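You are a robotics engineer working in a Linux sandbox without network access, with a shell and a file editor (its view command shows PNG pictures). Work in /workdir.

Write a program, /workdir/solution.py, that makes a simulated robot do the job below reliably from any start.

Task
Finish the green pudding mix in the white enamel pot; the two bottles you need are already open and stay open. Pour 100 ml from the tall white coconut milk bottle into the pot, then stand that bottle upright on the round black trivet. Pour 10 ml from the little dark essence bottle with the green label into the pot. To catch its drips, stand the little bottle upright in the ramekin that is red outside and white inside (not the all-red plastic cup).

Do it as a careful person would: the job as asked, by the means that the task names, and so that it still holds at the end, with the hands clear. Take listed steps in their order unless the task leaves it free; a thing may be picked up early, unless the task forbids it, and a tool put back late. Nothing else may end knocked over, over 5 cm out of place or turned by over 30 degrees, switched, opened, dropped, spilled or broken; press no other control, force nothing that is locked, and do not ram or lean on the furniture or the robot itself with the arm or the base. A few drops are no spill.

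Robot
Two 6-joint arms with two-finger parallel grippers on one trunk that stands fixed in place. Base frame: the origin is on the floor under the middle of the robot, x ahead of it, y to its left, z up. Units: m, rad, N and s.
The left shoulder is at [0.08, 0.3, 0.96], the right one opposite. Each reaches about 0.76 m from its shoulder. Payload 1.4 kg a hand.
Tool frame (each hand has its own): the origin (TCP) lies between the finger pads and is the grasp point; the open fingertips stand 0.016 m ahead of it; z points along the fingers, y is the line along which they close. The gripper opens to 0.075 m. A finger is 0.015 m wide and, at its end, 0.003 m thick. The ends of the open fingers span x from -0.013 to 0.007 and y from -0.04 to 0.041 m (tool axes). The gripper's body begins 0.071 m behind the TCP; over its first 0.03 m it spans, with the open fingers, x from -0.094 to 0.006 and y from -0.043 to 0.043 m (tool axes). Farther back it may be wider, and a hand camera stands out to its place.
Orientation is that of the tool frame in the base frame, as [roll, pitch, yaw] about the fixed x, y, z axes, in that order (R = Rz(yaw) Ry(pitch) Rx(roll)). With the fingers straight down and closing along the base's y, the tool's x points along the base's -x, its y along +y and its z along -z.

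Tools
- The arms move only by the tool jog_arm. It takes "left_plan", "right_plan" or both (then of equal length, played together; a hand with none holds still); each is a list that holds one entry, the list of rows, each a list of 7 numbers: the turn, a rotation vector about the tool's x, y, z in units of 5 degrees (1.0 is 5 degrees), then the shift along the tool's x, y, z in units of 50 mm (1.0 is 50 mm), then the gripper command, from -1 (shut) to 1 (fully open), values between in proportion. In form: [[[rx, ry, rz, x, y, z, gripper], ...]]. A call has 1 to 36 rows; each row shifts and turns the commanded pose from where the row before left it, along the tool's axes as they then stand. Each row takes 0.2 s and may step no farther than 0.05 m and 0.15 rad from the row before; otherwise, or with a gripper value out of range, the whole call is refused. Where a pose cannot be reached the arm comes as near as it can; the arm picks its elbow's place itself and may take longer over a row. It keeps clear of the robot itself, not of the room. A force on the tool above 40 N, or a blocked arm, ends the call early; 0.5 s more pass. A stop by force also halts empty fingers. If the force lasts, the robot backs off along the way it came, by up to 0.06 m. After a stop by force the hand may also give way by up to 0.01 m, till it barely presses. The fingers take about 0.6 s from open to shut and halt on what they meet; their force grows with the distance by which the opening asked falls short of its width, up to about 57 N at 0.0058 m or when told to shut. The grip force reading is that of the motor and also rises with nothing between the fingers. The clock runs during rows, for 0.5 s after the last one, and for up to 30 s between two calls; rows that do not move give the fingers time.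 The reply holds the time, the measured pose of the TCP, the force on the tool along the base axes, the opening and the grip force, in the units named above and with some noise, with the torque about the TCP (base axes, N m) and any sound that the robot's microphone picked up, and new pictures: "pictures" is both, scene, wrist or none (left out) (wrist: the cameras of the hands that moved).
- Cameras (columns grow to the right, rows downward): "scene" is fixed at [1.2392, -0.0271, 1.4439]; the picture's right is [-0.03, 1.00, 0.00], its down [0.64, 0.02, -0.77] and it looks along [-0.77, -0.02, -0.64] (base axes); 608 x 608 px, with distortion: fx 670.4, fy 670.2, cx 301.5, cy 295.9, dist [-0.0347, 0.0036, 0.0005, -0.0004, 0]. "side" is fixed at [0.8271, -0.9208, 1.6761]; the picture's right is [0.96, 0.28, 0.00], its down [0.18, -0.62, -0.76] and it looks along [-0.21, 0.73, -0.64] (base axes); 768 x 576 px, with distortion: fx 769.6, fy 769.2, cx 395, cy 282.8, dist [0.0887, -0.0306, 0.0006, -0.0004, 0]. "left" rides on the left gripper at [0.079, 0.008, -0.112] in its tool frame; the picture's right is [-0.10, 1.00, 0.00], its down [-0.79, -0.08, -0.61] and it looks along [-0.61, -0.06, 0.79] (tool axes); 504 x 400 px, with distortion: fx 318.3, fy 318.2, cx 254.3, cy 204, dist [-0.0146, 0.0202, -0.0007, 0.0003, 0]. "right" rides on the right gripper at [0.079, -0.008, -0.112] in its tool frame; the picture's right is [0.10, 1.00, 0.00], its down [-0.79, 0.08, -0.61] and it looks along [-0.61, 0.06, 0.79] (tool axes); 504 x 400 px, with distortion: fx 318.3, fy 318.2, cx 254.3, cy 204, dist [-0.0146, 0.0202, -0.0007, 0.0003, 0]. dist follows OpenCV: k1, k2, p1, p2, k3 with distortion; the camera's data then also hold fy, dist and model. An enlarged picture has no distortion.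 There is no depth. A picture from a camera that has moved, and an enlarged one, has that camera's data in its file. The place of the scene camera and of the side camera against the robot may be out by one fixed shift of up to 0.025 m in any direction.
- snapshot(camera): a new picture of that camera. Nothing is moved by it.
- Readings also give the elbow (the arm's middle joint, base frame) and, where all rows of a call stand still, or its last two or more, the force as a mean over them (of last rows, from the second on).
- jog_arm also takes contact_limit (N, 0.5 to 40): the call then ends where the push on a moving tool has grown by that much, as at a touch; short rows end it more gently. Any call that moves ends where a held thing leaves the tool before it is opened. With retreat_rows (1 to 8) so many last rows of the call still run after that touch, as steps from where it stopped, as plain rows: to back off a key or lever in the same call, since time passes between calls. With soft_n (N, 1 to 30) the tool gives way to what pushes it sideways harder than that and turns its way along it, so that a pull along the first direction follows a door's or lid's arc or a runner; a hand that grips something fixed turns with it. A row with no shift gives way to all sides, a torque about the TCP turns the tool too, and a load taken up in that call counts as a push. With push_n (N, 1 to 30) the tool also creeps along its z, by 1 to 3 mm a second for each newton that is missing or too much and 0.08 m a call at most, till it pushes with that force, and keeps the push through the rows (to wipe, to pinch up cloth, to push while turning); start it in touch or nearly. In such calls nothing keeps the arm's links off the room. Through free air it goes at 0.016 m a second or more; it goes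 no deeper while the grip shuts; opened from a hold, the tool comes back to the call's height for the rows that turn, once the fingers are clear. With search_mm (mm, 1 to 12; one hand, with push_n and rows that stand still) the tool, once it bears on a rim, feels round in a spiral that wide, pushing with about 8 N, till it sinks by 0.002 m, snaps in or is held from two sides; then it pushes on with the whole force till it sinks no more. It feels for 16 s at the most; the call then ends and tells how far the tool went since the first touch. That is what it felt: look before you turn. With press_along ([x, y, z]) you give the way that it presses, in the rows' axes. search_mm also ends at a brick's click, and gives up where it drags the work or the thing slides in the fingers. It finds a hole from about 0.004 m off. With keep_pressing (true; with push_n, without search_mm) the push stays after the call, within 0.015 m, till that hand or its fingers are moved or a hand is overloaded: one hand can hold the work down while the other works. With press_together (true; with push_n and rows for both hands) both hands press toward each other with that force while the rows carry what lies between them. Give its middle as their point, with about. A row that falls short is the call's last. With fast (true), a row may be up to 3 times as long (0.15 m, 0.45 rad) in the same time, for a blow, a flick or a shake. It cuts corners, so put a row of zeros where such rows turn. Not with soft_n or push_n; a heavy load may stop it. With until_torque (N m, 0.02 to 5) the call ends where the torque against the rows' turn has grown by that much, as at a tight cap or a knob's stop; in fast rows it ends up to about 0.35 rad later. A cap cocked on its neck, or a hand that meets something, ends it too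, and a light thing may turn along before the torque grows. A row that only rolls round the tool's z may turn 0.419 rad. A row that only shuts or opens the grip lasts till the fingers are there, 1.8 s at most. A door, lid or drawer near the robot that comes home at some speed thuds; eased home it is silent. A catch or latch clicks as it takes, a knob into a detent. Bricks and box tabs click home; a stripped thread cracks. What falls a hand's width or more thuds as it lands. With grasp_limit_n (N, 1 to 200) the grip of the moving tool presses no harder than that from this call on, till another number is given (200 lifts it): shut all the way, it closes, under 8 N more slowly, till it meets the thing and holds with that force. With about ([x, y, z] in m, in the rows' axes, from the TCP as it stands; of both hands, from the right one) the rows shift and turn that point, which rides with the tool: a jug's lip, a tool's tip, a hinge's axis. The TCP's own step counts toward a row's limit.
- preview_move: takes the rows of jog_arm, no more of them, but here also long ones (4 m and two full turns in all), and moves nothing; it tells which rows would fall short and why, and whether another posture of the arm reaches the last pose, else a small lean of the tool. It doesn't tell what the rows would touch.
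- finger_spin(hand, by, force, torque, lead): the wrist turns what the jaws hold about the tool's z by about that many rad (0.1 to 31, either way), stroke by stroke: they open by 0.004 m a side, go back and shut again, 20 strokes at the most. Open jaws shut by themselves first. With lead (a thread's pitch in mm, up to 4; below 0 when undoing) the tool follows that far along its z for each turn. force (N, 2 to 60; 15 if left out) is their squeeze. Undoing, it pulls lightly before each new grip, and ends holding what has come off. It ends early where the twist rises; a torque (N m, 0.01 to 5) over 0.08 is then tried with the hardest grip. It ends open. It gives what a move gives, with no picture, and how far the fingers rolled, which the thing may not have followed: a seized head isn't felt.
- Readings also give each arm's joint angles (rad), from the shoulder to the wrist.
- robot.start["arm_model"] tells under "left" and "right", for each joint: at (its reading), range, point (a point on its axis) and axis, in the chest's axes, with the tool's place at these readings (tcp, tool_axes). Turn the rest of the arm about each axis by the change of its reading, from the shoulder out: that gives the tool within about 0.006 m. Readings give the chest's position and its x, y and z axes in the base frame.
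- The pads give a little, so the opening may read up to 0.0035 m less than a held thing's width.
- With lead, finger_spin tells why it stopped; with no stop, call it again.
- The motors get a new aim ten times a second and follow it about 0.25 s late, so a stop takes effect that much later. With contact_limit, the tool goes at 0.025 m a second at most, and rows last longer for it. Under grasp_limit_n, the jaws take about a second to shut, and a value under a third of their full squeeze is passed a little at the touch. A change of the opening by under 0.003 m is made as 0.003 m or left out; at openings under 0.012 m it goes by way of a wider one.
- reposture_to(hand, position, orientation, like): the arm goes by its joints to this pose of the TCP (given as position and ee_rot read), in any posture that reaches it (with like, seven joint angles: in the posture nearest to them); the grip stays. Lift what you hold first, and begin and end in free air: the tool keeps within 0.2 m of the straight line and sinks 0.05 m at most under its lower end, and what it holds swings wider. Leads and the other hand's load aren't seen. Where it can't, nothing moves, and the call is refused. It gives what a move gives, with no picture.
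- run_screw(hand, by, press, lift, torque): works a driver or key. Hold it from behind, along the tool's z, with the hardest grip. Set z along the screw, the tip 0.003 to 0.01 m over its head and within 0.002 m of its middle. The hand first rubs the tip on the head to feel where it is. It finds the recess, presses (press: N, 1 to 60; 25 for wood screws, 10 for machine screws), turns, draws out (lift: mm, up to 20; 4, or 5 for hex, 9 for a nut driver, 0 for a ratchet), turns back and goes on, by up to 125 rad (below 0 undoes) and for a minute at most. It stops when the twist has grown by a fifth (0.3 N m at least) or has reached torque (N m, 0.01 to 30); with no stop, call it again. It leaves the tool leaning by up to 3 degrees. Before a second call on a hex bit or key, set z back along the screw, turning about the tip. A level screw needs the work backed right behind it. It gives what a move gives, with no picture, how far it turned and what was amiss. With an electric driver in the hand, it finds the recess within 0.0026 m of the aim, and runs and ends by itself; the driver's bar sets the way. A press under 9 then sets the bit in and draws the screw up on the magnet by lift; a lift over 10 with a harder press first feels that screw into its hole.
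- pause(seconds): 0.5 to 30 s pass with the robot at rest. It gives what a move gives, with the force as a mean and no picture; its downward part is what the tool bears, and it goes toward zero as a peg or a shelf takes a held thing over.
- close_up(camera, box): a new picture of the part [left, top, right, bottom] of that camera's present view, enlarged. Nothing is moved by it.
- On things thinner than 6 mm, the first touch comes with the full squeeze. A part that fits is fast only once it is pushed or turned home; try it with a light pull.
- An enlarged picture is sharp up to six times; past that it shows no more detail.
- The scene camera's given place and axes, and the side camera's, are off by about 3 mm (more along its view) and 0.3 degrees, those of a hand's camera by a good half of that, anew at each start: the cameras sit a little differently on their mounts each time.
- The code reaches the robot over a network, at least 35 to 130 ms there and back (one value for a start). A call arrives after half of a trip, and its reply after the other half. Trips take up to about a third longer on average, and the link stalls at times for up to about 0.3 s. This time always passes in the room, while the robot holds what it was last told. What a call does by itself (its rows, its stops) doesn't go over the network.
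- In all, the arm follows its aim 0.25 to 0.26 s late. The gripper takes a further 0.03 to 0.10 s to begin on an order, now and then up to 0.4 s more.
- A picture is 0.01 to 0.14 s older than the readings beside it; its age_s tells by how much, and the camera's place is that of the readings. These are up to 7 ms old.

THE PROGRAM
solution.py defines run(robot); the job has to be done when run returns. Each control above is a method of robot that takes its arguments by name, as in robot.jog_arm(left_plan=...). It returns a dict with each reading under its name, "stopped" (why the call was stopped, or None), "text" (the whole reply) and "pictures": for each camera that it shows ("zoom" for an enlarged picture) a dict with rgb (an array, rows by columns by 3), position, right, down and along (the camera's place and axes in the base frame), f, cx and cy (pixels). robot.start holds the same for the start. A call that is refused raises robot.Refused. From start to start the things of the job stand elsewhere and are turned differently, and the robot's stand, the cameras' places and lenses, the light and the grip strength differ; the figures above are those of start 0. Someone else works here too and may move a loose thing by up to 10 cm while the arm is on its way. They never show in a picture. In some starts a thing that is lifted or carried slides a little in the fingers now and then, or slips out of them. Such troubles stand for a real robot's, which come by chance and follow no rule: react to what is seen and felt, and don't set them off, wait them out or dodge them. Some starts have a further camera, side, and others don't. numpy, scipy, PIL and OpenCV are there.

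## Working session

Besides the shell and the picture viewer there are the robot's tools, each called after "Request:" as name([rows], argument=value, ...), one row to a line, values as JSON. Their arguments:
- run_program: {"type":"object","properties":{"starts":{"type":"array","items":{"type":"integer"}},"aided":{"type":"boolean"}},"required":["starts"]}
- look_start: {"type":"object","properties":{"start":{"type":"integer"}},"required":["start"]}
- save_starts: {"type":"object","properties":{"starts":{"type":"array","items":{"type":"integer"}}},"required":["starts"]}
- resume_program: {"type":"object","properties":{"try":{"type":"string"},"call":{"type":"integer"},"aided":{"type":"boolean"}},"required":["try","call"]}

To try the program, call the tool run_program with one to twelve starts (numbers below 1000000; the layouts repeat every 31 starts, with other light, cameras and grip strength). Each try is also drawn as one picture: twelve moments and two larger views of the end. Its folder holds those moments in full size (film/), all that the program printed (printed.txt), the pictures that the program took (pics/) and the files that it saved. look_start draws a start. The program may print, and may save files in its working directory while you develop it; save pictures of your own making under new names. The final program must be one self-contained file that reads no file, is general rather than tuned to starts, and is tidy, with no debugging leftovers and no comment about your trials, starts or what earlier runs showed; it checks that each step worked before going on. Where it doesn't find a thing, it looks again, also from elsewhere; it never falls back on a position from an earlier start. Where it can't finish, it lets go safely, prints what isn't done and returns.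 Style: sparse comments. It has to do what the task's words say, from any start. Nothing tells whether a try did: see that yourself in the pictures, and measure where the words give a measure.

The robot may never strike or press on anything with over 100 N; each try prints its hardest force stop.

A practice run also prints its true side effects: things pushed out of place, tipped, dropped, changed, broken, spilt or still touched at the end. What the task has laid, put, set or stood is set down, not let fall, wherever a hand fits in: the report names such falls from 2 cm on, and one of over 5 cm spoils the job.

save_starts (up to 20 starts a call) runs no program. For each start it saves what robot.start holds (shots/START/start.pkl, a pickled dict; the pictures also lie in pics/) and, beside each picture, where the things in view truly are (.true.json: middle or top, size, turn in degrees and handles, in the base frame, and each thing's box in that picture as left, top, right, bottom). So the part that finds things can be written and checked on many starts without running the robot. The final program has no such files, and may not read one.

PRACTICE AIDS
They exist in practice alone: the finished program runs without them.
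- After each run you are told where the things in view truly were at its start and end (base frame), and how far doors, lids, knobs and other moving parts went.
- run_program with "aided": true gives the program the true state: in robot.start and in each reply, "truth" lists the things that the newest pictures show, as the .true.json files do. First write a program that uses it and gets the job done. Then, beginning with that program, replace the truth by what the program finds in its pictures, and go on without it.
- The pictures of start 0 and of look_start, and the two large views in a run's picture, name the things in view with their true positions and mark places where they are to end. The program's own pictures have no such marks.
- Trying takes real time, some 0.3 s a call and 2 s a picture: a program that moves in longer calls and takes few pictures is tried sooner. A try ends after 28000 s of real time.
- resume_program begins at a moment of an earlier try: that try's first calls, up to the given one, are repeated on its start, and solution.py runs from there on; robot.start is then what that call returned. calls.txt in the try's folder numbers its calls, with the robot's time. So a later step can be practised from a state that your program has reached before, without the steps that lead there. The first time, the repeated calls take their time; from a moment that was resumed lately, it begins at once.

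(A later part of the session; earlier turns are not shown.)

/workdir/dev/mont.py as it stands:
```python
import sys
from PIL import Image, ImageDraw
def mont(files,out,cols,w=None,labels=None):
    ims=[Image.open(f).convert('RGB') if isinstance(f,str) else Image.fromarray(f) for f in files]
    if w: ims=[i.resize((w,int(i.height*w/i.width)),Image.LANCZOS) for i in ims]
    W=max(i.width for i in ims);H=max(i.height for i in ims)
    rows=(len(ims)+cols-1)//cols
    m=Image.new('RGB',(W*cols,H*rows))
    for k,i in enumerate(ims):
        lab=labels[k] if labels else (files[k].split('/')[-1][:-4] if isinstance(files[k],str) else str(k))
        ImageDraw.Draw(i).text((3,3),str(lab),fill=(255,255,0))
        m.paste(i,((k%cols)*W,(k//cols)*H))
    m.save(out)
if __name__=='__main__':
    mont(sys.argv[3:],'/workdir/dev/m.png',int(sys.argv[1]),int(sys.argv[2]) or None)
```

Request:
run_program(starts=[300,301,302,303,304,305,306,307,308,309,310,311])

```text
start 300: the program ran to its end; ended at 295 s after 213 calls; force stops 0; side effects: none; picture: runs/040_start300/film.png
truly, at the start (base frame, m): coconut milk bottle middle [0.721, -0.099, 0.859], turned -45.0 degrees; enamel pot middle [0.653, 0.081, 0.806], turned 46.0 degrees; trivet top [0.545, -0.175, 0.778], turned 130.0 degrees; pandan essence bottle middle [0.443, 0.004, 0.805], turned 109.0 degrees; ramekin middle [0.35, -0.035, 0.783], turned -145.0 degrees; fluted pudding mould middle [0.387, 0.373, 0.795], turned -45.0 degrees; trivet middle [0.545, -0.175, 0.769], turned 130.0 degrees; lid middle [0.587, 0.332, 0.767], turned -45.0 degrees; banana slice middle [0.531, 0.484, 0.768], turned -167.0 degrees; banana slice middle [0.511, 0.512, 0.768], turned -150.0 degrees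; banana slice middle [0.565, 0.475, 0.768], turned -178.0 degrees; gas knob middle [0.189, 0.456, 0.807], turned to 0.0 degrees (shut 0.0, open 170.0); cartridge lock middle [0.331, 0.56, 0.798], slid to 0.0 (shut 0.0, open 0.01); cartridge cover middle [0.312, 0.569, 0.842], turned to -0.0 degrees (shut 0.0, open 120.0); banana slice middle [0.544, 0.518, 0.768], turned -141.0 degrees; gas cartridge middle [0.295, 0.564, 0.807], turned -45.0 degrees
truly, at the end (base frame, m): coconut milk bottle middle [0.551, -0.171, 0.877], turned -48.0 degrees; enamel pot middle [0.653, 0.081, 0.806], turned 46.0 degrees; pandan essence bottle middle [0.351, -0.031, 0.813], turned 128.0 degrees; ramekin middle [0.35, -0.035, 0.783], turned -144.0 degrees; cartridge cover middle [0.312, 0.569, 0.842], turned to -0.0 degrees (shut 0.0, open 120.0); gas cartridge middle [0.295, 0.564, 0.807], turned -45.0 degrees; gas knob middle [0.189, 0.456, 0.807], turned to 0.0 degrees (shut 0.0, open 170.0); cartridge lock middle [0.331, 0.56, 0.798], slid to 0.0 (shut 0.0, open 0.01); fluted pudding mould middle [0.387, 0.373, 0.795], turned -45.0 degrees; table gas stove middle [0.198, 0.643, 0.816], turned -45.0 degrees; banana slice middle [0.511, 0.512, 0.768], turned -150.0 degrees; banana slice middle [0.515, 0.547, 0.768], turned 125.0 degrees; banana slice middle [0.531, 0.484, 0.768], turned -167.0 degrees; banana slice middle [0.544, 0.518, 0.768], turned -141.0 degrees; banana slice middle [0.539, 0.572, 0.768], turned 68.0 degrees; plate for the banana slices middle [0.561, 0.525, 0.77], turned -45.0 degrees
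truly, parts that move: gas knob turns from 0 (shut) to 170 (open) degrees: 0 at the start, 0 to 0 on the way, 0 at the end; cartridge lock slides from 0 (shut) to 10 (open) mm: 0 at the start, 0 to 0 on the way, 0 at the end; cartridge cover turns from 0 (shut) to 120 (open) degrees: -0 at the start, -0 to -0 on the way, -0 at the end
Measured: 98.3 of 100 ml poured from the milk bottle
Measured: 10.1 of 10 ml poured from the essence bottle

start 301: the program ran to its end; ended at 278 s after 214 calls; force stops 0; side effects: none; picture: runs/040_start301/film.png
truly, at the start (base frame, m): coconut milk bottle middle [0.757, -0.134, 0.859], turned -45.0 degrees; enamel pot middle [0.722, 0.099, 0.806], turned -45.0 degrees; trivet top [0.523, -0.204, 0.778], turned 136.0 degrees; pandan essence bottle middle [0.342, 0.187, 0.805], turned 125.0 degrees; ramekin middle [0.465, -0.018, 0.783], turned -20.0 degrees; fluted pudding mould middle [0.423, 0.338, 0.795], turned -45.0 degrees; trivet middle [0.523, -0.204, 0.769], turned 136.0 degrees; gas knob middle [0.224, 0.421, 0.807], turned to 0.0 degrees (shut 0.0, open 170.0); cartridge cover middle [0.347, 0.533, 0.842], turned to -0.0 degrees (shut 0.0, open 120.0); cartridge lock middle [0.366, 0.525, 0.798], slid to 0.0 (shut 0.0, open 0.01); lid middle [0.622, 0.297, 0.767], turned -45.0 degrees; banana slice middle [0.567, 0.448, 0.768], turned -167.0 degrees; banana slice middle [0.547, 0.477, 0.768], turned -150.0 degrees; banana slice middle [0.601, 0.439, 0.768], turned -178.0 degrees; banana slice middle [0.58, 0.482, 0.768], turned -141.0 degrees; banana slice middle [0.55, 0.512, 0.768], turned 125.0 degrees
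truly, at the end (base frame, m): coconut milk bottle middle [0.526, -0.207, 0.877], turned -39.0 degrees; enamel pot middle [0.722, 0.099, 0.806], turned -45.0 degrees; pandan essence bottle middle [0.472, -0.017, 0.813], turned 104.0 degrees; ramekin middle [0.465, -0.018, 0.783], turned -19.0 degrees; cartridge cover middle [0.347, 0.533, 0.842], turned to -0.0 degrees (shut 0.0, open 120.0); gas knob middle [0.224, 0.421, 0.807], turned to 0.0 degrees (shut 0.0, open 170.0); cartridge lock middle [0.366, 0.525, 0.798], slid to 0.0 (shut 0.0, open 0.01); table gas stove middle [0.233, 0.608, 0.816], turned -45.0 degrees; fluted pudding mould middle [0.423, 0.338, 0.795], turned -45.0 degrees; banana slice middle [0.547, 0.477, 0.768], turned -150.0 degrees; banana slice middle [0.55, 0.512, 0.768], turned 125.0 degrees; banana slice middle [0.567, 0.448, 0.768], turned -167.0 degrees; banana slice middle [0.575, 0.536, 0.768], turned 68.0 degrees; banana slice middle [0.58, 0.482, 0.768], turned -141.0 degrees; plate for the banana slices middle [0.596, 0.49, 0.77], turned -45.0 degrees; banana slice middle [0.598, 0.508, 0.768], turned 111.0 degrees
truly, parts that move: gas knob turns from 0 (shut) to 170 (open) degrees: 0 at the start, 0 to 0 on the way, 0 at the end; cartridge cover turns from 0 (shut) to 120 (open) degrees: -0 at the start, -0 to -0 on the way, -0 at the end; cartridge lock slides from 0 (shut) to 10 (open) mm: 0 at the start, 0 to 0 on the way, 0 at the end; agar box flap turns from 0 (shut) to 150 (open) degrees: -0 at the start, -0 to -0 on the way, -0 at the end
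Measured: 100.4 of 100 ml poured from the milk bottle
Measured: 9.9 of 10 ml poured from the essence bottle

start 302: the program ran to its end; ended at 291 s after 244 calls; force stops 0; side effects: none; picture: runs/040_start302/film.png
truly, at the start (base frame, m): coconut milk bottle middle [0.721, -0.099, 0.859], turned -45.0 degrees; enamel pot middle [0.66, 0.091, 0.806], turned 38.0 degrees; trivet top [0.679, -0.286, 0.778], turned 115.0 degrees; pandan essence bottle middle [0.397, 0.138, 0.805], turned 67.0 degrees; ramekin middle [0.342, -0.023, 0.783], turned -111.0 degrees; fluted pudding mould middle [0.387, 0.373, 0.795], turned -45.0 degrees; lid middle [0.587, 0.332, 0.767], turned -45.0 degrees; banana slice middle [0.531, 0.484, 0.768], turned -167.0 degrees; banana slice middle [0.511, 0.512, 0.768], turned -150.0 degrees; banana slice middle [0.565, 0.475, 0.768], turned -178.0 degrees; gas knob middle [0.189, 0.456, 0.807], turned to 0.0 degrees (shut 0.0, open 170.0); cartridge lock middle [0.331, 0.56, 0.798], slid to 0.0 (shut 0.0, open 0.01); cartridge cover middle [0.312, 0.569, 0.842], turned to -0.0 degrees (shut 0.0, open 120.0); banana slice middle [0.544, 0.518, 0.768], turned -141.0 degrees; banana slice middle [0.515, 0.547, 0.768], turned 125.0 degrees; banana slice middle [0.597, 0.489, 0.768], turned 141.0 degrees
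truly, at the end (base frame, m): coconut milk bottle middle [0.683, -0.285, 0.877], turned -60.0 degrees; enamel pot middle [0.66, 0.091, 0.806], turned 38.0 degrees; trivet top [0.679, -0.286, 0.778], turned 115.0 degrees; pandan essence bottle middle [0.347, -0.026, 0.813], turned 34.0 degrees; ramekin middle [0.342, -0.023, 0.783], turned -110.0 degrees; cartridge cover middle [0.312, 0.569, 0.842], turned to -0.0 degrees (shut 0.0, open 120.0); gas knob middle [0.189, 0.456, 0.807], turned to 0.0 degrees (shut 0.0, open 170.0); cartridge lock middle [0.331, 0.56, 0.798], slid to 0.0 (shut 0.0, open 0.01); fluted pudding mould middle [0.387, 0.373, 0.795], turned -45.0 degrees; table gas stove middle [0.198, 0.643, 0.816], turned -45.0 degrees; banana slice middle [0.511, 0.512, 0.768], turned -150.0 degrees; banana slice middle [0.515, 0.547, 0.768], turned 125.0 degrees; banana slice middle [0.531, 0.484, 0.768], turned -167.0 degrees; banana slice middle [0.544, 0.518, 0.768], turned -141.0 degrees; banana slice middle [0.539, 0.572, 0.768], turned 68.0 degrees; banana slice middle [0.565, 0.475, 0.768], turned -178.0 degrees
truly, parts that move: gas knob turns from 0 (shut) to 170 (open) degrees: 0 at the start, 0 to 0 on the way, 0 at the end; cartridge lock slides from 0 (shut) to 10 (open) mm: 0 at the start, 0 to 0 on the way, 0 at the end; cartridge cover turns from 0 (shut) to 120 (open) degrees: -0 at the start, -0 to -0 on the way, -0 at the end; agar box flap turns from 0 (shut) to 150 (open) degrees: -0 at the start, -0 to -0 on the way, -0 at the end
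Measured: 98.7 of 100 ml poured from the milk bottle
Measured: 10.2 of 10 ml poured from the essence bottle

start 303: the program ran to its end; ended at 332 s after 233 calls; force stops 0; side effects: none; picture: runs/040_start303/film.png
truly, at the start (base frame, m): coconut milk bottle middle [0.686, -0.064, 0.859], turned -45.0 degrees; enamel pot middle [0.652, 0.17, 0.806], turned -45.0 degrees; trivet top [0.47, -0.101, 0.778], turned -58.0 degrees; pandan essence bottle middle [0.468, 0.099, 0.805], turned -122.0 degrees; ramekin middle [0.234, 0.08, 0.783], turned 46.0 degrees; fluted pudding mould middle [0.352, 0.409, 0.795], turned -45.0 degrees; lid middle [0.552, 0.368, 0.767], turned -45.0 degrees; trivet middle [0.47, -0.101, 0.769], turned -58.0 degrees; banana slice middle [0.496, 0.519, 0.768], turned -167.0 degrees; banana slice middle [0.53, 0.51, 0.768], turned -178.0 degrees; banana slice middle [0.476, 0.548, 0.768], turned -150.0 degrees; banana slice middle [0.509, 0.553, 0.768], turned -141.0 degrees; banana slice middle [0.561, 0.525, 0.768], turned 141.0 degrees; banana slice middle [0.54, 0.55, 0.768], turned -117.0 degrees; plate for the banana slices middle [0.525, 0.561, 0.77], turned -45.0 degrees; banana slice middle [0.479, 0.582, 0.768], turned 125.0 degrees
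truly, at the end (base frame, m): coconut milk bottle middle [0.474, -0.1, 0.877], turned -62.0 degrees; enamel pot middle [0.652, 0.17, 0.806], turned -45.0 degrees; pandan essence bottle middle [0.232, 0.085, 0.813], turned 147.0 degrees; ramekin middle [0.234, 0.08, 0.783], turned 46.0 degrees; cartridge cover middle [0.276, 0.604, 0.842], turned to -0.0 degrees (shut 0.0, open 120.0); gas cartridge middle [0.259, 0.599, 0.807], turned -45.0 degrees; gas knob middle [0.154, 0.492, 0.807], turned to 0.0 degrees (shut 0.0, open 170.0); cartridge lock middle [0.296, 0.596, 0.798], slid to 0.0 (shut 0.0, open 0.01); fluted pudding mould middle [0.352, 0.409, 0.795], turned -45.0 degrees; banana slice middle [0.476, 0.548, 0.768], turned -150.0 degrees; table gas stove middle [0.163, 0.679, 0.816], turned -45.0 degrees; banana slice middle [0.496, 0.519, 0.768], turned -167.0 degrees; banana slice middle [0.479, 0.582, 0.768], turned 125.0 degrees; banana slice middle [0.509, 0.553, 0.768], turned -141.0 degrees; banana slice middle [0.53, 0.51, 0.768], turned -178.0 degrees; banana slice middle [0.504, 0.607, 0.768], turned 68.0 degrees
truly, parts that move: cartridge cover turns from 0 (shut) to 120 (open) degrees: -0 at the start, -0 to -0 on the way, -0 at the end; gas knob turns from 0 (shut) to 170 (open) degrees: 0 at the start, 0 to 0 on the way, 0 at the end; cartridge lock slides from 0 (shut) to 10 (open) mm: 0 at the start, 0 to 0 on the way, 0 at the end; agar box flap turns from 0 (shut) to 150 (open) degrees: -0 at the start, -0 to -0 on the way, -0 at the end
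Measured: 100.1 of 100 ml poured from the milk bottle
Measured: 9.5 of 10 ml poured from the essence bottle

start 304: the program ran to its end; ended at 317 s after 257 calls; force stops 0; side effects: none; picture: runs/040_start304/film.png
truly, at the start (base frame, m): coconut milk bottle middle [0.686, -0.064, 0.859], turned -45.0 degrees; enamel pot middle [0.603, 0.136, 0.806], turned 56.0 degrees; trivet top [0.597, -0.24, 0.778], turned -125.0 degrees; pandan essence bottle middle [0.277, 0.13, 0.805], turned -6.0 degrees; ramekin middle [0.387, 0.025, 0.783], turned -129.0 degrees; fluted pudding mould middle [0.352, 0.409, 0.795], turned -45.0 degrees; lid middle [0.552, 0.368, 0.767], turned -45.0 degrees; trivet middle [0.597, -0.24, 0.769], turned -125.0 degrees; banana slice middle [0.496, 0.519, 0.768], turned -167.0 degrees; banana slice middle [0.53, 0.51, 0.768], turned -178.0 degrees; banana slice middle [0.476, 0.548, 0.768], turned -150.0 degrees; banana slice middle [0.509, 0.553, 0.768], turned -141.0 degrees; banana slice middle [0.561, 0.525, 0.768], turned 141.0 degrees; banana slice middle [0.54, 0.55, 0.768], turned -117.0 degrees; plate for the banana slices middle [0.525, 0.561, 0.77], turned -45.0 degrees; banana slice middle [0.479, 0.582, 0.768], turned 125.0 degrees
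truly, at the end (base frame, m): coconut milk bottle middle [0.601, -0.242, 0.877], turned -66.0 degrees; enamel pot middle [0.603, 0.136, 0.806], turned 56.0 degrees; pandan essence bottle middle [0.384, 0.027, 0.813], turned -30.0 degrees; ramekin middle [0.388, 0.025, 0.783], turned -129.0 degrees; cartridge cover middle [0.276, 0.604, 0.842], turned to -0.0 degrees (shut 0.0, open 120.0); gas knob middle [0.154, 0.492, 0.807], turned to 0.0 degrees (shut 0.0, open 170.0); cartridge lock middle [0.296, 0.596, 0.798], slid to 0.0 (shut 0.0, open 0.01); fluted pudding mould middle [0.352, 0.409, 0.795], turned -45.0 degrees; table gas stove middle [0.163, 0.679, 0.816], turned -45.0 degrees; banana slice middle [0.476, 0.548, 0.768], turned -150.0 degrees; banana slice middle [0.496, 0.519, 0.768], turned -167.0 degrees; banana slice middle [0.479, 0.582, 0.768], turned 125.0 degrees; banana slice middle [0.509, 0.553, 0.768], turned -141.0 degrees; banana slice middle [0.53, 0.51, 0.768], turned -178.0 degrees; plate for the banana slices middle [0.525, 0.561, 0.77], turned -45.0 degrees; banana slice middle [0.54, 0.55, 0.768], turned -117.0 degrees
truly, parts that move: cartridge cover turns from 0 (shut) to 120 (open) degrees: -0 at the start, -0 to -0 on the way, -0 at the end; gas knob turns from 0 (shut) to 170 (open) degrees: 0 at the start, 0 to 0 on the way, 0 at the end; cartridge lock slides from 0 (shut) to 10 (open) mm: 0 at the start, 0 to 0 on the way, 0 at the end
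Measured: 98.9 of 100 ml poured from the milk bottle
Measured: 10.1 of 10 ml poured from the essence bottle

start 305: the program ran to its end; ended at 289 s after 218 calls; force stops 0; side effects: none; picture: runs/040_start305/film.png
truly, at the start (base frame, m): coconut milk bottle middle [0.757, -0.134, 0.859], turned -45.0 degrees; enamel pot middle [0.722, 0.099, 0.806], turned -45.0 degrees; trivet top [0.615, -0.233, 0.778], turned -45.0 degrees; pandan essence bottle middle [0.361, 0.008, 0.805], turned 152.0 degrees; ramekin middle [0.486, -0.139, 0.783], turned -124.0 degrees; fluted pudding mould middle [0.423, 0.338, 0.795], turned -45.0 degrees; gas knob middle [0.224, 0.421, 0.807], turned to 0.0 degrees (shut 0.0, open 170.0); cartridge cover middle [0.347, 0.533, 0.842], turned to -0.0 degrees (shut 0.0, open 120.0); cartridge lock middle [0.366, 0.525, 0.798], slid to 0.0 (shut 0.0, open 0.01); trivet middle [0.615, -0.233, 0.769], turned -45.0 degrees; lid middle [0.622, 0.297, 0.767], turned -45.0 degrees; banana slice middle [0.567, 0.448, 0.768], turned -167.0 degrees; banana slice middle [0.547, 0.477, 0.768], turned -150.0 degrees; banana slice middle [0.601, 0.439, 0.768], turned -178.0 degrees; banana slice middle [0.58, 0.482, 0.768], turned -141.0 degrees; banana slice middle [0.55, 0.512, 0.768], turned 125.0 degrees
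truly, at the end (base frame, m): coconut milk bottle middle [0.616, -0.237, 0.877], turned -52.0 degrees; enamel pot middle [0.722, 0.099, 0.806], turned -45.0 degrees; trivet top [0.615, -0.233, 0.778], turned -45.0 degrees; pandan essence bottle middle [0.489, -0.144, 0.813], turned 150.0 degrees; ramekin middle [0.485, -0.139, 0.783], turned -124.0 degrees; cartridge cover middle [0.347, 0.533, 0.842], turned to -0.0 degrees (shut 0.0, open 120.0); gas knob middle [0.224, 0.421, 0.807], turned to 0.0 degrees (shut 0.0, open 170.0); cartridge lock middle [0.366, 0.525, 0.798], slid to 0.0 (shut 0.0, open 0.01); table gas stove middle [0.233, 0.608, 0.816], turned -45.0 degrees; fluted pudding mould middle [0.423, 0.338, 0.795], turned -45.0 degrees; banana slice middle [0.547, 0.477, 0.768], turned -150.0 degrees; banana slice middle [0.55, 0.512, 0.768], turned 125.0 degrees; banana slice middle [0.567, 0.448, 0.768], turned -167.0 degrees; banana slice middle [0.575, 0.536, 0.768], turned 68.0 degrees; banana slice middle [0.58, 0.482, 0.768], turned -141.0 degrees; plate for the banana slices middle [0.596, 0.49, 0.77], turned -45.0 degrees
truly, parts that move: gas knob turns from 0 (shut) to 170 (open) degrees: 0 at the start, 0 to 0 on the way, 0 at the end; cartridge cover turns from 0 (shut) to 120 (open) degrees: -0 at the start, -0 to -0 on the way, -0 at the end; cartridge lock slides from 0 (shut) to 10 (open) mm: 0 at the start, 0 to 0 on the way, 0 at the end; agar box flap turns from 0 (shut) to 150 (open) degrees: -0 at the start, -0 to -0 on the way, -0 at the end
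Measured: 98.0 of 100 ml poured from the milk bottle
Measured: 9.6 of 10 ml poured from the essence bottle

start 306: the program ran to its end; ended at 328 s after 262 calls; force stops 0; side effects: none; picture: runs/040_start306/film.png
truly, at the start (base frame, m): coconut milk bottle middle [0.757, -0.134, 0.859], turned -45.0 degrees; enamel pot middle [0.683, 0.064, 0.806], turned -153.0 degrees; trivet top [0.704, -0.295, 0.778], turned 40.0 degrees; pandan essence bottle middle [0.395, 0.124, 0.805], turned -44.0 degrees; ramekin middle [0.452, -0.039, 0.783], turned -103.0 degrees; fluted pudding mould middle [0.423, 0.338, 0.795], turned -45.0 degrees; gas knob middle [0.224, 0.421, 0.807], turned to 0.0 degrees (shut 0.0, open 170.0); cartridge cover middle [0.347, 0.533, 0.842], turned to -0.0 degrees (shut 0.0, open 120.0); cartridge lock middle [0.366, 0.525, 0.798], slid to 0.0 (shut 0.0, open 0.01); lid middle [0.622, 0.297, 0.767], turned -45.0 degrees; banana slice middle [0.567, 0.448, 0.768], turned -167.0 degrees; banana slice middle [0.547, 0.477, 0.768], turned -150.0 degrees; banana slice middle [0.601, 0.439, 0.768], turned -178.0 degrees; banana slice middle [0.58, 0.482, 0.768], turned -141.0 degrees; banana slice middle [0.55, 0.512, 0.768], turned 125.0 degrees; plate for the banana slices middle [0.596, 0.49, 0.77], turned -45.0 degrees
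truly, at the end (base frame, m): coconut milk bottle middle [0.706, -0.294, 0.877], turned -58.0 degrees; enamel pot middle [0.683, 0.064, 0.806], turned -153.0 degrees; pandan essence bottle middle [0.455, -0.043, 0.813], turned -57.0 degrees; ramekin middle [0.452, -0.039, 0.783], turned -103.0 degrees; cartridge cover middle [0.347, 0.533, 0.842], turned to -0.0 degrees (shut 0.0, open 120.0); gas knob middle [0.224, 0.421, 0.807], turned to 0.0 degrees (shut 0.0, open 170.0); cartridge lock middle [0.366, 0.525, 0.798], slid to 0.0 (shut 0.0, open 0.01); table gas stove middle [0.233, 0.608, 0.816], turned -45.0 degrees; fluted pudding mould middle [0.423, 0.338, 0.795], turned -45.0 degrees; banana slice middle [0.547, 0.477, 0.768], turned -150.0 degrees; banana slice middle [0.55, 0.512, 0.768], turned 125.0 degrees; banana slice middle [0.567, 0.448, 0.768], turned -167.0 degrees; banana slice middle [0.575, 0.536, 0.768], turned 68.0 degrees; banana slice middle [0.58, 0.482, 0.768], turned -141.0 degrees; plate for the banana slices middle [0.596, 0.49, 0.77], turned -45.0 degrees; banana slice middle [0.598, 0.508, 0.768], turned 111.0 degrees
truly, parts that move: gas knob turns from 0 (shut) to 170 (open) degrees: 0 at the start, 0 to 0 on the way, 0 at the end; cartridge cover turns from 0 (shut) to 120 (open) degrees: -0 at the start, -0 to -0 on the way, -0 at the end; cartridge lock slides from 0 (shut) to 10 (open) mm: 0 at the start, 0 to 0 on the way, 0 at the end; agar box flap turns from 0 (shut) to 150 (open) degrees: -0 at the start, -0 to -0 on the way, -0 at the end
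Measured: 99.5 of 100 ml poured from the milk bottle
Measured: 10.3 of 10 ml poured from the essence bottle

start 307: the program ran to its end; ended at 511 s after 380 calls; force stops 0; side effects: none; picture: runs/040_start307/film.png
truly, at the start (base frame, m): coconut milk bottle middle [0.686, -0.064, 0.859], turned -45.0 degrees; enamel pot middle [0.614, 0.157, 0.806], turned -28.0 degrees; trivet top [0.571, -0.177, 0.778], turned 63.0 degrees; pandan essence bottle middle [0.298, 0.063, 0.805], turned 10.0 degrees; ramekin middle [0.433, 0.019, 0.783], turned -151.0 degrees; fluted pudding mould middle [0.352, 0.409, 0.795], turned -45.0 degrees; lid middle [0.552, 0.368, 0.767], turned -45.0 degrees; trivet middle [0.571, -0.177, 0.769], turned 63.0 degrees; banana slice middle [0.496, 0.519, 0.768], turned -167.0 degrees; banana slice middle [0.53, 0.51, 0.768], turned -178.0 degrees; banana slice middle [0.476, 0.548, 0.768], turned -150.0 degrees; banana slice middle [0.509, 0.553, 0.768], turned -141.0 degrees; banana slice middle [0.561, 0.525, 0.768], turned 141.0 degrees; banana slice middle [0.54, 0.55, 0.768], turned -117.0 degrees; plate for the banana slices middle [0.525, 0.561, 0.77], turned -45.0 degrees; banana slice middle [0.479, 0.582, 0.768], turned 125.0 degrees
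truly, at the end (base frame, m): coconut milk bottle middle [0.576, -0.173, 0.877], turned -26.0 degrees; enamel pot middle [0.614, 0.157, 0.806], turned -28.0 degrees; trivet top [0.571, -0.177, 0.778], turned 63.0 degrees; pandan essence bottle middle [0.438, 0.02, 0.813], turned 40.0 degrees; ramekin middle [0.433, 0.019, 0.783], turned -150.0 degrees; cartridge cover middle [0.276, 0.604, 0.842], turned to -0.0 degrees (shut 0.0, open 120.0); gas cartridge middle [0.259, 0.599, 0.807], turned -45.0 degrees; gas knob middle [0.154, 0.492, 0.807], turned to 0.0 degrees (shut 0.0, open 170.0); cartridge lock middle [0.296, 0.596, 0.798], slid to 0.0 (shut 0.0, open 0.01); fluted pudding mould middle [0.352, 0.409, 0.795], turned -45.0 degrees; banana slice middle [0.476, 0.548, 0.768], turned -150.0 degrees; banana slice middle [0.496, 0.519, 0.768], turned -167.0 degrees; banana slice middle [0.479, 0.582, 0.768], turned 125.0 degrees; table gas stove middle [0.163, 0.679, 0.816], turned -45.0 degrees; banana slice middle [0.509, 0.553, 0.768], turned -141.0 degrees; banana slice middle [0.53, 0.51, 0.768], turned -178.0 degrees
truly, parts that move: cartridge cover turns from 0 (shut) to 120 (open) degrees: -0 at the start, -0 to -0 on the way, -0 at the end; gas knob turns from 0 (shut) to 170 (open) degrees: 0 at the start, 0 to 0 on the way, 0 at the end; cartridge lock slides from 0 (shut) to 10 (open) mm: 0 at the start, 0 to 0 on the way, 0 at the end; agar box flap turns from 0 (shut) to 150 (open) degrees: -0 at the start, -0 to -0 on the way, -0 at the end; agar box flap turns from 0 (shut) to 150 (open) degrees: -0 at the start, -0 to -0 on the way, -0 at the end; agar box flap turns from 0 (shut) to 150 (open) degrees: 110 at the start, 110 to 110 on the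 way, 110 at the end
Measured: 99.4 of 100 ml poured from the milk bottle
Measured: 9.8 of 10 ml poured from the essence bottle

start 308: the program ran to its end; ended at 310 s after 241 calls; force stops 0; side effects: none; picture: runs/040_start308/film.png
truly, at the start (base frame, m): coconut milk bottle middle [0.47, -0.1, 0.859], turned -131.0 degrees; enamel pot middle [0.7, -0.121, 0.806], turned -135.0 degrees; trivet top [0.403, 0.042, 0.778], turned -142.0 degrees; pandan essence bottle middle [0.602, 0.046, 0.805], turned -148.0 degrees; ramekin middle [0.547, 0.257, 0.783], turned -103.0 degrees; ladle middle [0.36, -0.312, 0.802], turned -146.0 degrees; spoon middle [0.438, -0.368, 0.769], turned -135.0 degrees; lid middle [0.552, -0.269, 0.768], turned -135.0 degrees; measuring jug middle [0.535, -0.472, 0.832], turned -125.0 degrees; trivet middle [0.403, 0.042, 0.769], turned -142.0 degrees; kitchen scale middle [0.216, -0.548, 0.769], turned -135.0 degrees; red pudding cup middle [0.696, -0.537, 0.783], turned -101.0 degrees; whisk middle [0.82, -0.222, 0.784], turned -137.0 degrees
truly, at the end (base frame, m): coconut milk bottle middle [0.404, 0.044, 0.877], turned -113.0 degrees; enamel pot middle [0.7, -0.121, 0.806], turned -135.0 degrees; pandan essence bottle middle [0.547, 0.249, 0.813], turned -109.0 degrees; ramekin middle [0.547, 0.257, 0.783], turned -103.0 degrees; ladle middle [0.36, -0.312, 0.802], turned -146.0 degrees; kitchen scale middle [0.216, -0.548, 0.769], turned -135.0 degrees; kitchen scale tare button middle [0.116, -0.526, 0.779], slid to -0.0 (shut 0.0, open 0.002); spoon middle [0.438, -0.368, 0.769], turned -135.0 degrees; measuring jug middle [0.535, -0.472, 0.832], turned -125.0 degrees; dial middle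 [0.506, -0.675, 0.808], turned to 0.0 degrees (shut 0.0, open 355.0); kitchen timer middle [0.506, -0.675, 0.777], turned -135.0 degrees
truly, parts that move: kitchen scale tare button slides from 0 (shut) to 2 (open) mm: -0 at the start, -0 to -0 on the way, -0 at the end; agar box flap turns from 0 (shut) to 150 (open) degrees: -0 at the start, -0 to -0 on the way, -0 at the end; dial turns from 0 (shut) to 355 (open) degrees: 0 at the start, 0 to 0 on the way, 0 at the end
Measured: 97.5 of 100 ml poured from the milk bottle
Measured: 9.9 of 10 ml poured from the essence bottle

start 309: the program ran to its end; ended at 289 s after 234 calls; force stops 0; side effects: none; picture: runs/040_start309/film.png
truly, at the start (base frame, m): coconut milk bottle middle [0.721, -0.099, 0.859], turned -45.0 degrees; enamel pot middle [0.664, 0.094, 0.806], turned 39.0 degrees; trivet top [0.596, -0.235, 0.778], turned -26.0 degrees; pandan essence bottle middle [0.344, 0.19, 0.805], turned -163.0 degrees; ramekin middle [0.424, -0.038, 0.783], turned -20.0 degrees; fluted pudding mould middle [0.387, 0.373, 0.795], turned -45.0 degrees; lid middle [0.587, 0.332, 0.767], turned -45.0 degrees; trivet middle [0.596, -0.235, 0.769], turned -26.0 degrees; banana slice middle [0.531, 0.484, 0.768], turned -167.0 degrees; gas knob middle [0.189, 0.456, 0.807], turned to 0.0 degrees (shut 0.0, open 170.0); banana slice middle [0.511, 0.512, 0.768], turned -150.0 degrees; banana slice middle [0.565, 0.475, 0.768], turned -178.0 degrees; cartridge lock middle [0.331, 0.56, 0.798], slid to 0.0 (shut 0.0, open 0.01); cartridge cover middle [0.312, 0.569, 0.842], turned to -0.0 degrees (shut 0.0, open 120.0); banana slice middle [0.544, 0.518, 0.768], turned -141.0 degrees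; banana slice middle [0.515, 0.547, 0.768], turned 125.0 degrees
truly, at the end (base frame, m): coconut milk bottle middle [0.594, -0.232, 0.877], turned -42.0 degrees; enamel pot middle [0.664, 0.094, 0.806], turned 39.0 degrees; trivet top [0.596, -0.235, 0.778], turned -26.0 degrees; pandan essence bottle middle [0.418, -0.028, 0.813], turned 175.0 degrees; ramekin middle [0.422, -0.038, 0.783], turned -18.0 degrees; cartridge cover middle [0.312, 0.569, 0.842], turned to -0.0 degrees (shut 0.0, open 120.0); gas knob middle [0.189, 0.456, 0.807], turned to 0.0 degrees (shut 0.0, open 170.0); cartridge lock middle [0.331, 0.56, 0.798], slid to 0.0 (shut 0.0, open 0.01); fluted pudding mould middle [0.387, 0.373, 0.795], turned -45.0 degrees; table gas stove middle [0.198, 0.643, 0.816], turned -45.0 degrees; banana slice middle [0.511, 0.512, 0.768], turned -150.0 degrees; banana slice middle [0.515, 0.547, 0.768], turned 125.0 degrees; banana slice middle [0.531, 0.484, 0.768], turned -167.0 degrees; banana slice middle [0.544, 0.518, 0.768], turned -141.0 degrees; banana slice middle [0.539, 0.572, 0.768], turned 68.0 degrees; plate for the banana slices middle [0.561, 0.525, 0.77], turned -45.0 degrees
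truly, parts that move: gas knob turns from 0 (shut) to 170 (open) degrees: 0 at the start, 0 to 0 on the way, 0 at the end; cartridge lock slides from 0 (shut) to 10 (open) mm: 0 at the start, 0 to 0 on the way, 0 at the end; cartridge cover turns from 0 (shut) to 120 (open) degrees: -0 at the start, -0 to -0 on the way, -0 at the end; agar box flap turns from 0 (shut) to 150 (open) degrees: -0 at the start, -0 to -0 on the way, -0 at the end
Measured: 99.0 of 100 ml poured from the milk bottle
Measured: 10.0 of 10 ml poured from the essence bottle

start 310: the program ran to its end; ended at 332 s after 258 calls; force stops 0; side effects: none; picture: runs/040_start310/film.png
truly, at the start (base frame, m): coconut milk bottle middle [0.706, -0.119, 0.859], turned -64.0 degrees; enamel pot middle [0.722, 0.099, 0.806], turned -45.0 degrees; trivet top [0.63, -0.282, 0.778], turned 121.0 degrees; pandan essence bottle middle [0.375, 0.162, 0.805], turned 10.0 degrees; ramekin middle [0.477, -0.008, 0.783], turned -29.0 degrees; fluted pudding mould middle [0.423, 0.338, 0.795], turned -45.0 degrees; gas knob middle [0.224, 0.421, 0.807], turned to 0.0 degrees (shut 0.0, open 170.0); cartridge cover middle [0.347, 0.533, 0.842], turned to -0.0 degrees (shut 0.0, open 120.0); cartridge lock middle [0.366, 0.525, 0.798], slid to 0.0 (shut 0.0, open 0.01); trivet middle [0.63, -0.282, 0.769], turned 121.0 degrees; banana slice middle [0.567, 0.448, 0.768], turned -167.0 degrees; lid middle [0.622, 0.297, 0.767], turned -45.0 degrees; banana slice middle [0.547, 0.477, 0.768], turned -150.0 degrees; banana slice middle [0.601, 0.439, 0.768], turned -178.0 degrees; banana slice middle [0.58, 0.482, 0.768], turned -141.0 degrees; banana slice middle [0.55, 0.512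, 0.768], turned 125.0 degrees
truly, at the end (base frame, m): coconut milk bottle middle [0.629, -0.279, 0.877], turned -74.0 degrees; enamel pot middle [0.722, 0.099, 0.806], turned -45.0 degrees; pandan essence bottle middle [0.472, -0.002, 0.813], turned -9.0 degrees; ramekin middle [0.477, -0.008, 0.783], turned -29.0 degrees; cartridge cover middle [0.347, 0.533, 0.842], turned to -0.0 degrees (shut 0.0, open 120.0); gas knob middle [0.224, 0.421, 0.807], turned to 0.0 degrees (shut 0.0, open 170.0); cartridge lock middle [0.366, 0.525, 0.798], slid to 0.0 (shut 0.0, open 0.01); table gas stove middle [0.233, 0.608, 0.816], turned -45.0 degrees; fluted pudding mould middle [0.423, 0.338, 0.795], turned -45.0 degrees; banana slice middle [0.547, 0.477, 0.768], turned -150.0 degrees; banana slice middle [0.55, 0.512, 0.768], turned 125.0 degrees; banana slice middle [0.567, 0.448, 0.768], turned -167.0 degrees; banana slice middle [0.575, 0.536, 0.768], turned 68.0 degrees; banana slice middle [0.58, 0.482, 0.768], turned -141.0 degrees; plate for the banana slices middle [0.596, 0.49, 0.77], turned -45.0 degrees; banana slice middle [0.598, 0.508, 0.768], turned 111.0 degrees
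truly, parts that move: gas knob turns from 0 (shut) to 170 (open) degrees: 0 at the start, 0 to 0 on the way, 0 at the end; cartridge cover turns from 0 (shut) to 120 (open) degrees: -0 at the start, -0 to -0 on the way, -0 at the end; cartridge lock slides from 0 (shut) to 10 (open) mm: 0 at the start, 0 to 0 on the way, 0 at the end
Measured: 98.6 of 100 ml poured from the milk bottle
Measured: 10.4 of 10 ml poured from the essence bottle

start 311: the program ran to its end; ended at 295 s after 222 calls; force stops 0; side effects: none; picture: runs/040_start311/film.png
truly, at the start (base frame, m): coconut milk bottle middle [0.721, -0.028, 0.859], turned -45.0 degrees; enamel pot middle [0.655, 0.188, 0.806], turned -59.0 degrees; trivet top [0.655, -0.216, 0.778], turned -127.0 degrees; pandan essence bottle middle [0.337, 0.264, 0.805], turned 165.0 degrees; ramekin middle [0.373, 0.137, 0.783], turned -1.0 degrees; fluted pudding mould middle [0.387, 0.444, 0.795], turned -45.0 degrees; lid middle [0.587, 0.403, 0.767], turned -45.0 degrees; trivet middle [0.655, -0.216, 0.769], turned -127.0 degrees; banana slice middle [0.531, 0.554, 0.768], turned -167.0 degrees; gas knob middle [0.189, 0.527, 0.807], turned to 0.0 degrees (shut 0.0, open 170.0); banana slice middle [0.565, 0.545, 0.768], turned -178.0 degrees; banana slice middle [0.511, 0.583, 0.768], turned -150.0 degrees; banana slice middle [0.544, 0.588, 0.768], turned -141.0 degrees; cartridge lock middle [0.331, 0.631, 0.798], slid to 0.0 (shut 0.0, open 0.01); banana slice middle [0.597, 0.56, 0.768], turned 141.0 degrees; cartridge cover middle [0.312, 0.64, 0.842], turned to -0.0 degrees (shut 0.0, open 120.0)
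truly, at the end (base frame, m): coconut milk bottle middle [0.657, -0.214, 0.877], turned -61.0 degrees; enamel pot middle [0.655, 0.188, 0.806], turned -59.0 degrees; pandan essence bottle middle [0.374, 0.143, 0.813], turned 166.0 degrees; ramekin middle [0.373, 0.137, 0.783], turned -1.0 degrees; cartridge cover middle [0.312, 0.64, 0.842], turned to -0.0 degrees (shut 0.0, open 120.0); gas knob middle [0.189, 0.527, 0.807], turned to 0.0 degrees (shut 0.0, open 170.0); gas cartridge middle [0.295, 0.634, 0.807], turned -45.0 degrees; fluted pudding mould middle [0.387, 0.444, 0.795], turned -45.0 degrees; cartridge lock middle [0.331, 0.631, 0.798], slid to 0.0 (shut 0.0, open 0.01); table gas stove middle [0.198, 0.714, 0.816], turned -45.0 degrees; banana slice middle [0.511, 0.583, 0.768], turned -150.0 degrees; banana slice middle [0.531, 0.554, 0.768], turned -167.0 degrees; banana slice middle [0.515, 0.618, 0.768], turned 125.0 degrees; banana slice middle [0.544, 0.588, 0.768], turned -141.0 degrees; banana slice middle [0.565, 0.545, 0.768], turned -178.0 degrees; banana slice middle [0.539, 0.642, 0.768], turned 68.0 degrees
truly, parts that move: gas knob turns from 0 (shut) to 170 (open) degrees: 0 at the start, 0 to 0 on the way, 0 at the end; cartridge lock slides from 0 (shut) to 10 (open) mm: 0 at the start, 0 to 0 on the way, 0 at the end; cartridge cover turns from 0 (shut) to 120 (open) degrees: -0 at the start, -0 to -0 on the way, -0 at the end; agar box flap turns from 0 (shut) to 150 (open) degrees: -0 at the start, -0 to -0 on the way, -0 at the end
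Measured: 97.7 of 100 ml poured from the milk bottle
Measured: 9.7 of 10 ml poured from the essence bottle
```

```bash
cd /workdir && cmp solution.py dev/final_040.py && echo same && python dev/mont.py 4 330 runs/040_start3*/film/11_*.png; ls runs/040_start307; cat runs/040_start307/printed.txt
```

```text
same
calls.txt
film
film.png
pics
printed.txt
solution.py
Measured: 99.4 of 100 ml poured from the milk bottle
Measured: 9.8 of 10 ml poured from the essence bottle
```

View /workdir/dev/m.png

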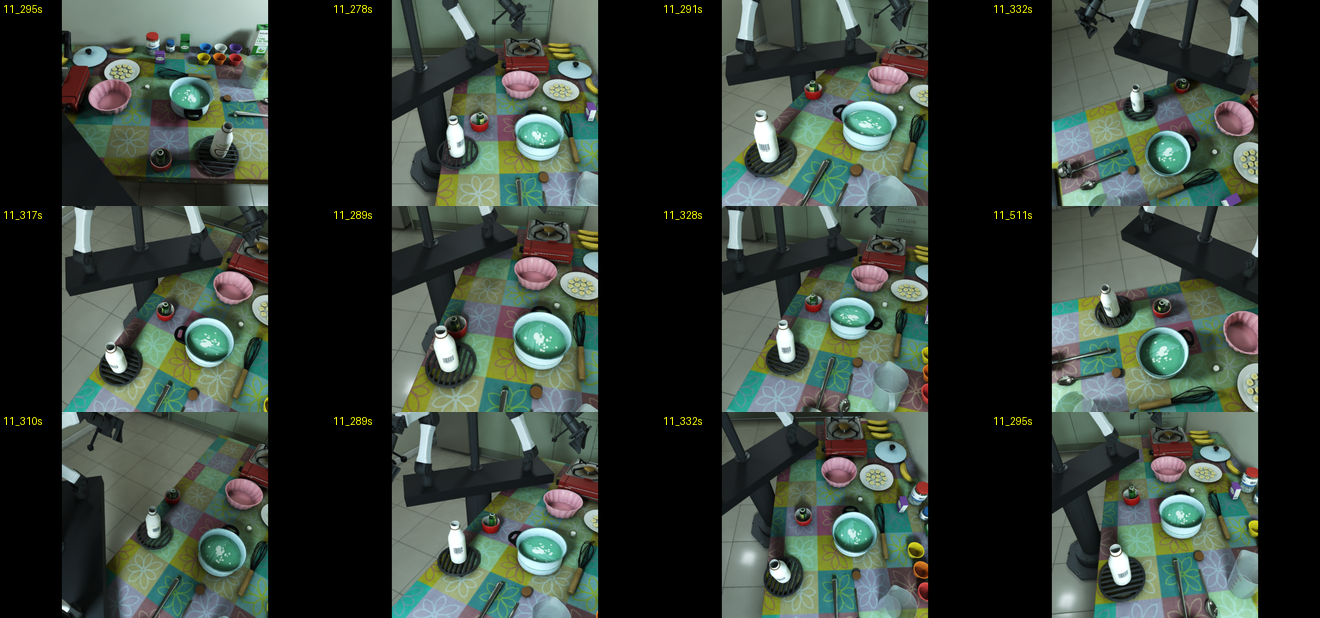

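View /workdir/runs/040_start307/film.png

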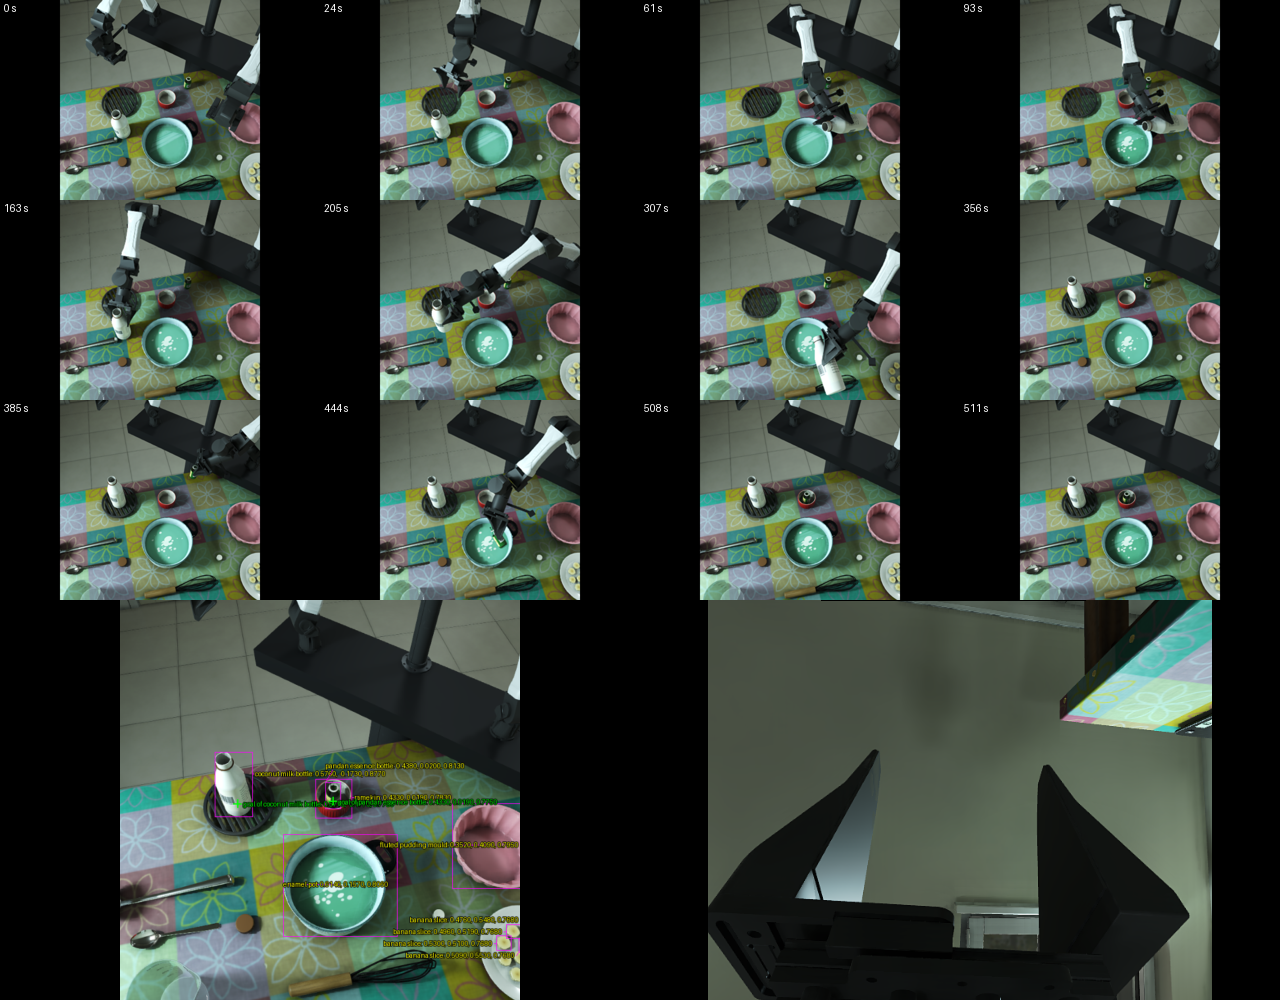

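```bash
cd /workdir && cut -c1-150 runs/040_start307/calls.txt | awk 'NR<=400' | awk '{print}' | head -400 | cut -c1-110 | awk 'NR%4==1'; for d in runs/040_start3*; do echo $d; cat $d/printed.txt; done
```

```text
1 3.6 s jog_arm
5 8.2 s close_up
9 13.7 s snapshot
13 15.5 s close_up
17 23.9 s snapshot
21 34.3 s jog_arm
25 38.6 s jog_arm
29 43.5 s jog_arm
33 50.3 s jog_arm
37 56.8 s jog_arm
41 61.2 s snapshot
45 62.0 s close_up
49 66.7 s jog_arm
53 72.0 s close_up
57 72.4 s close_up
61 82.5 s close_up
65 82.8 s close_up
69 93.2 s jog_arm
73 93.6 s close_up
77 103.5 s jog_arm
81 104.6 s close_up
85 109.7 s jog_arm
89 115.4 s close_up
93 115.8 s close_up
97 126.2 s close_up
101 126.6 s close_up
105 137.0 s jog_arm
109 137.9 s close_up
113 147.7 s jog_arm
117 149.3 s close_up
121 154.3 s jog_arm
125 161.0 s jog_arm
129 167.1 s jog_arm
133 169.2 s snapshot
137 178.4 s jog_arm
141 187.7 s jog_arm
145 195.3 s jog_arm
149 200.5 s jog_arm
153 204.8 s snapshot
157 213.9 s jog_arm
161 214.8 s close_up
165 215.2 s close_up
169 225.2 s close_up
173 225.6 s close_up
177 235.6 s close_up
181 236.0 s close_up
185 246.6 s close_up
189 247.0 s close_up
193 257.8 s close_up
197 258.2 s close_up
201 269.1 s close_up
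205 269.5 s close_up
209 279.9 s close_up
213 280.4 s close_up
217 290.8 s close_up
221 291.2 s close_up
225 301.7 s close_up
229 302.1 s close_up
233 313.4 s close_up
237 313.8 s close_up
241 324.9 s close_up
245 325.3 s close_up
249 326.3 s close_up
253 332.9 s snapshot
257 340.6 s jog_arm
261 346.7 s jog_arm
265 354.0 s snapshot
269 356.8 s snapshot
273 365.1 s snapshot
277 373.4 s jog_arm
281 378.4 s jog_arm
285 384.6 s jog_arm
289 391.0 s jog_arm
293 394.4 s snapshot
297 395.3 s close_up
301 403.7 s jog_arm
305 404.7 s close_up
309 413.9 s jog_arm
313 414.4 s close_up
317 424.0 s close_up
321 428.9 s jog_arm
325 434.2 s close_up
329 443.9 s jog_arm
333 445.9 s close_up
337 456.2 s jog_arm
341 456.6 s close_up
345 468.0 s close_up
349 473.3 s jog_arm
353 479.9 s close_up
357 480.3 s snapshot
361 486.4 s jog_arm
365 489.9 s jog_arm
369 497.3 s jog_arm
373 502.9 s jog_arm
377 509.4 s snapshot
runs/040_start300
Measured: 98.3 of 100 ml poured from the milk bottle
Measured: 10.1 of 10 ml poured from the essence bottle
runs/040_start301
Measured: 100.4 of 100 ml poured from the milk bottle
Measured: 9.9 of 10 ml poured from the essence bottle
runs/040_start302
Measured: 98.7 of 100 ml poured from the milk bottle
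Measured: 10.2 of 10 ml poured from the essence bottle
runs/040_start303
Measured: 100.1 of 100 ml poured from the milk bottle
Measured: 9.5 of 10 ml poured from the essence bottle
runs/040_start304
Measured: 98.9 of 100 ml poured from the milk bottle
Measured: 10.1 of 10 ml poured from the essence bottle
runs/040_start305
Measured: 98.0 of 100 ml poured from the milk bottle
Measured: 9.6 of 10 ml poured from the essence bottle
runs/040_start306
Measured: 99.5 of 100 ml poured from the milk bottle
Measured: 10.3 of 10 ml poured from the essence bottle
runs/040_start307
Measured: 99.4 of 100 ml poured from the milk bottle
Measured: 9.8 of 10 ml poured from the essence bottle
runs/040_start308
Measured: 97.5 of 100 ml poured from the milk bottle
Measured: 9.9 of 10 ml poured from the essence bottle
runs/040_start309
Measured: 99.0 of 100 ml poured from the milk bottle
Measured: 10.0 of 10 ml poured from the essence bottle
runs/040_start310
Measured: 98.6 of 100 ml poured from the milk bottle
Measured: 10.4 of 10 ml poured from the essence bottle
runs/040_start311
Measured: 97.7 of 100 ml poured from the milk bottle
Measured: 9.7 of 10 ml poured from the essence bottle
```

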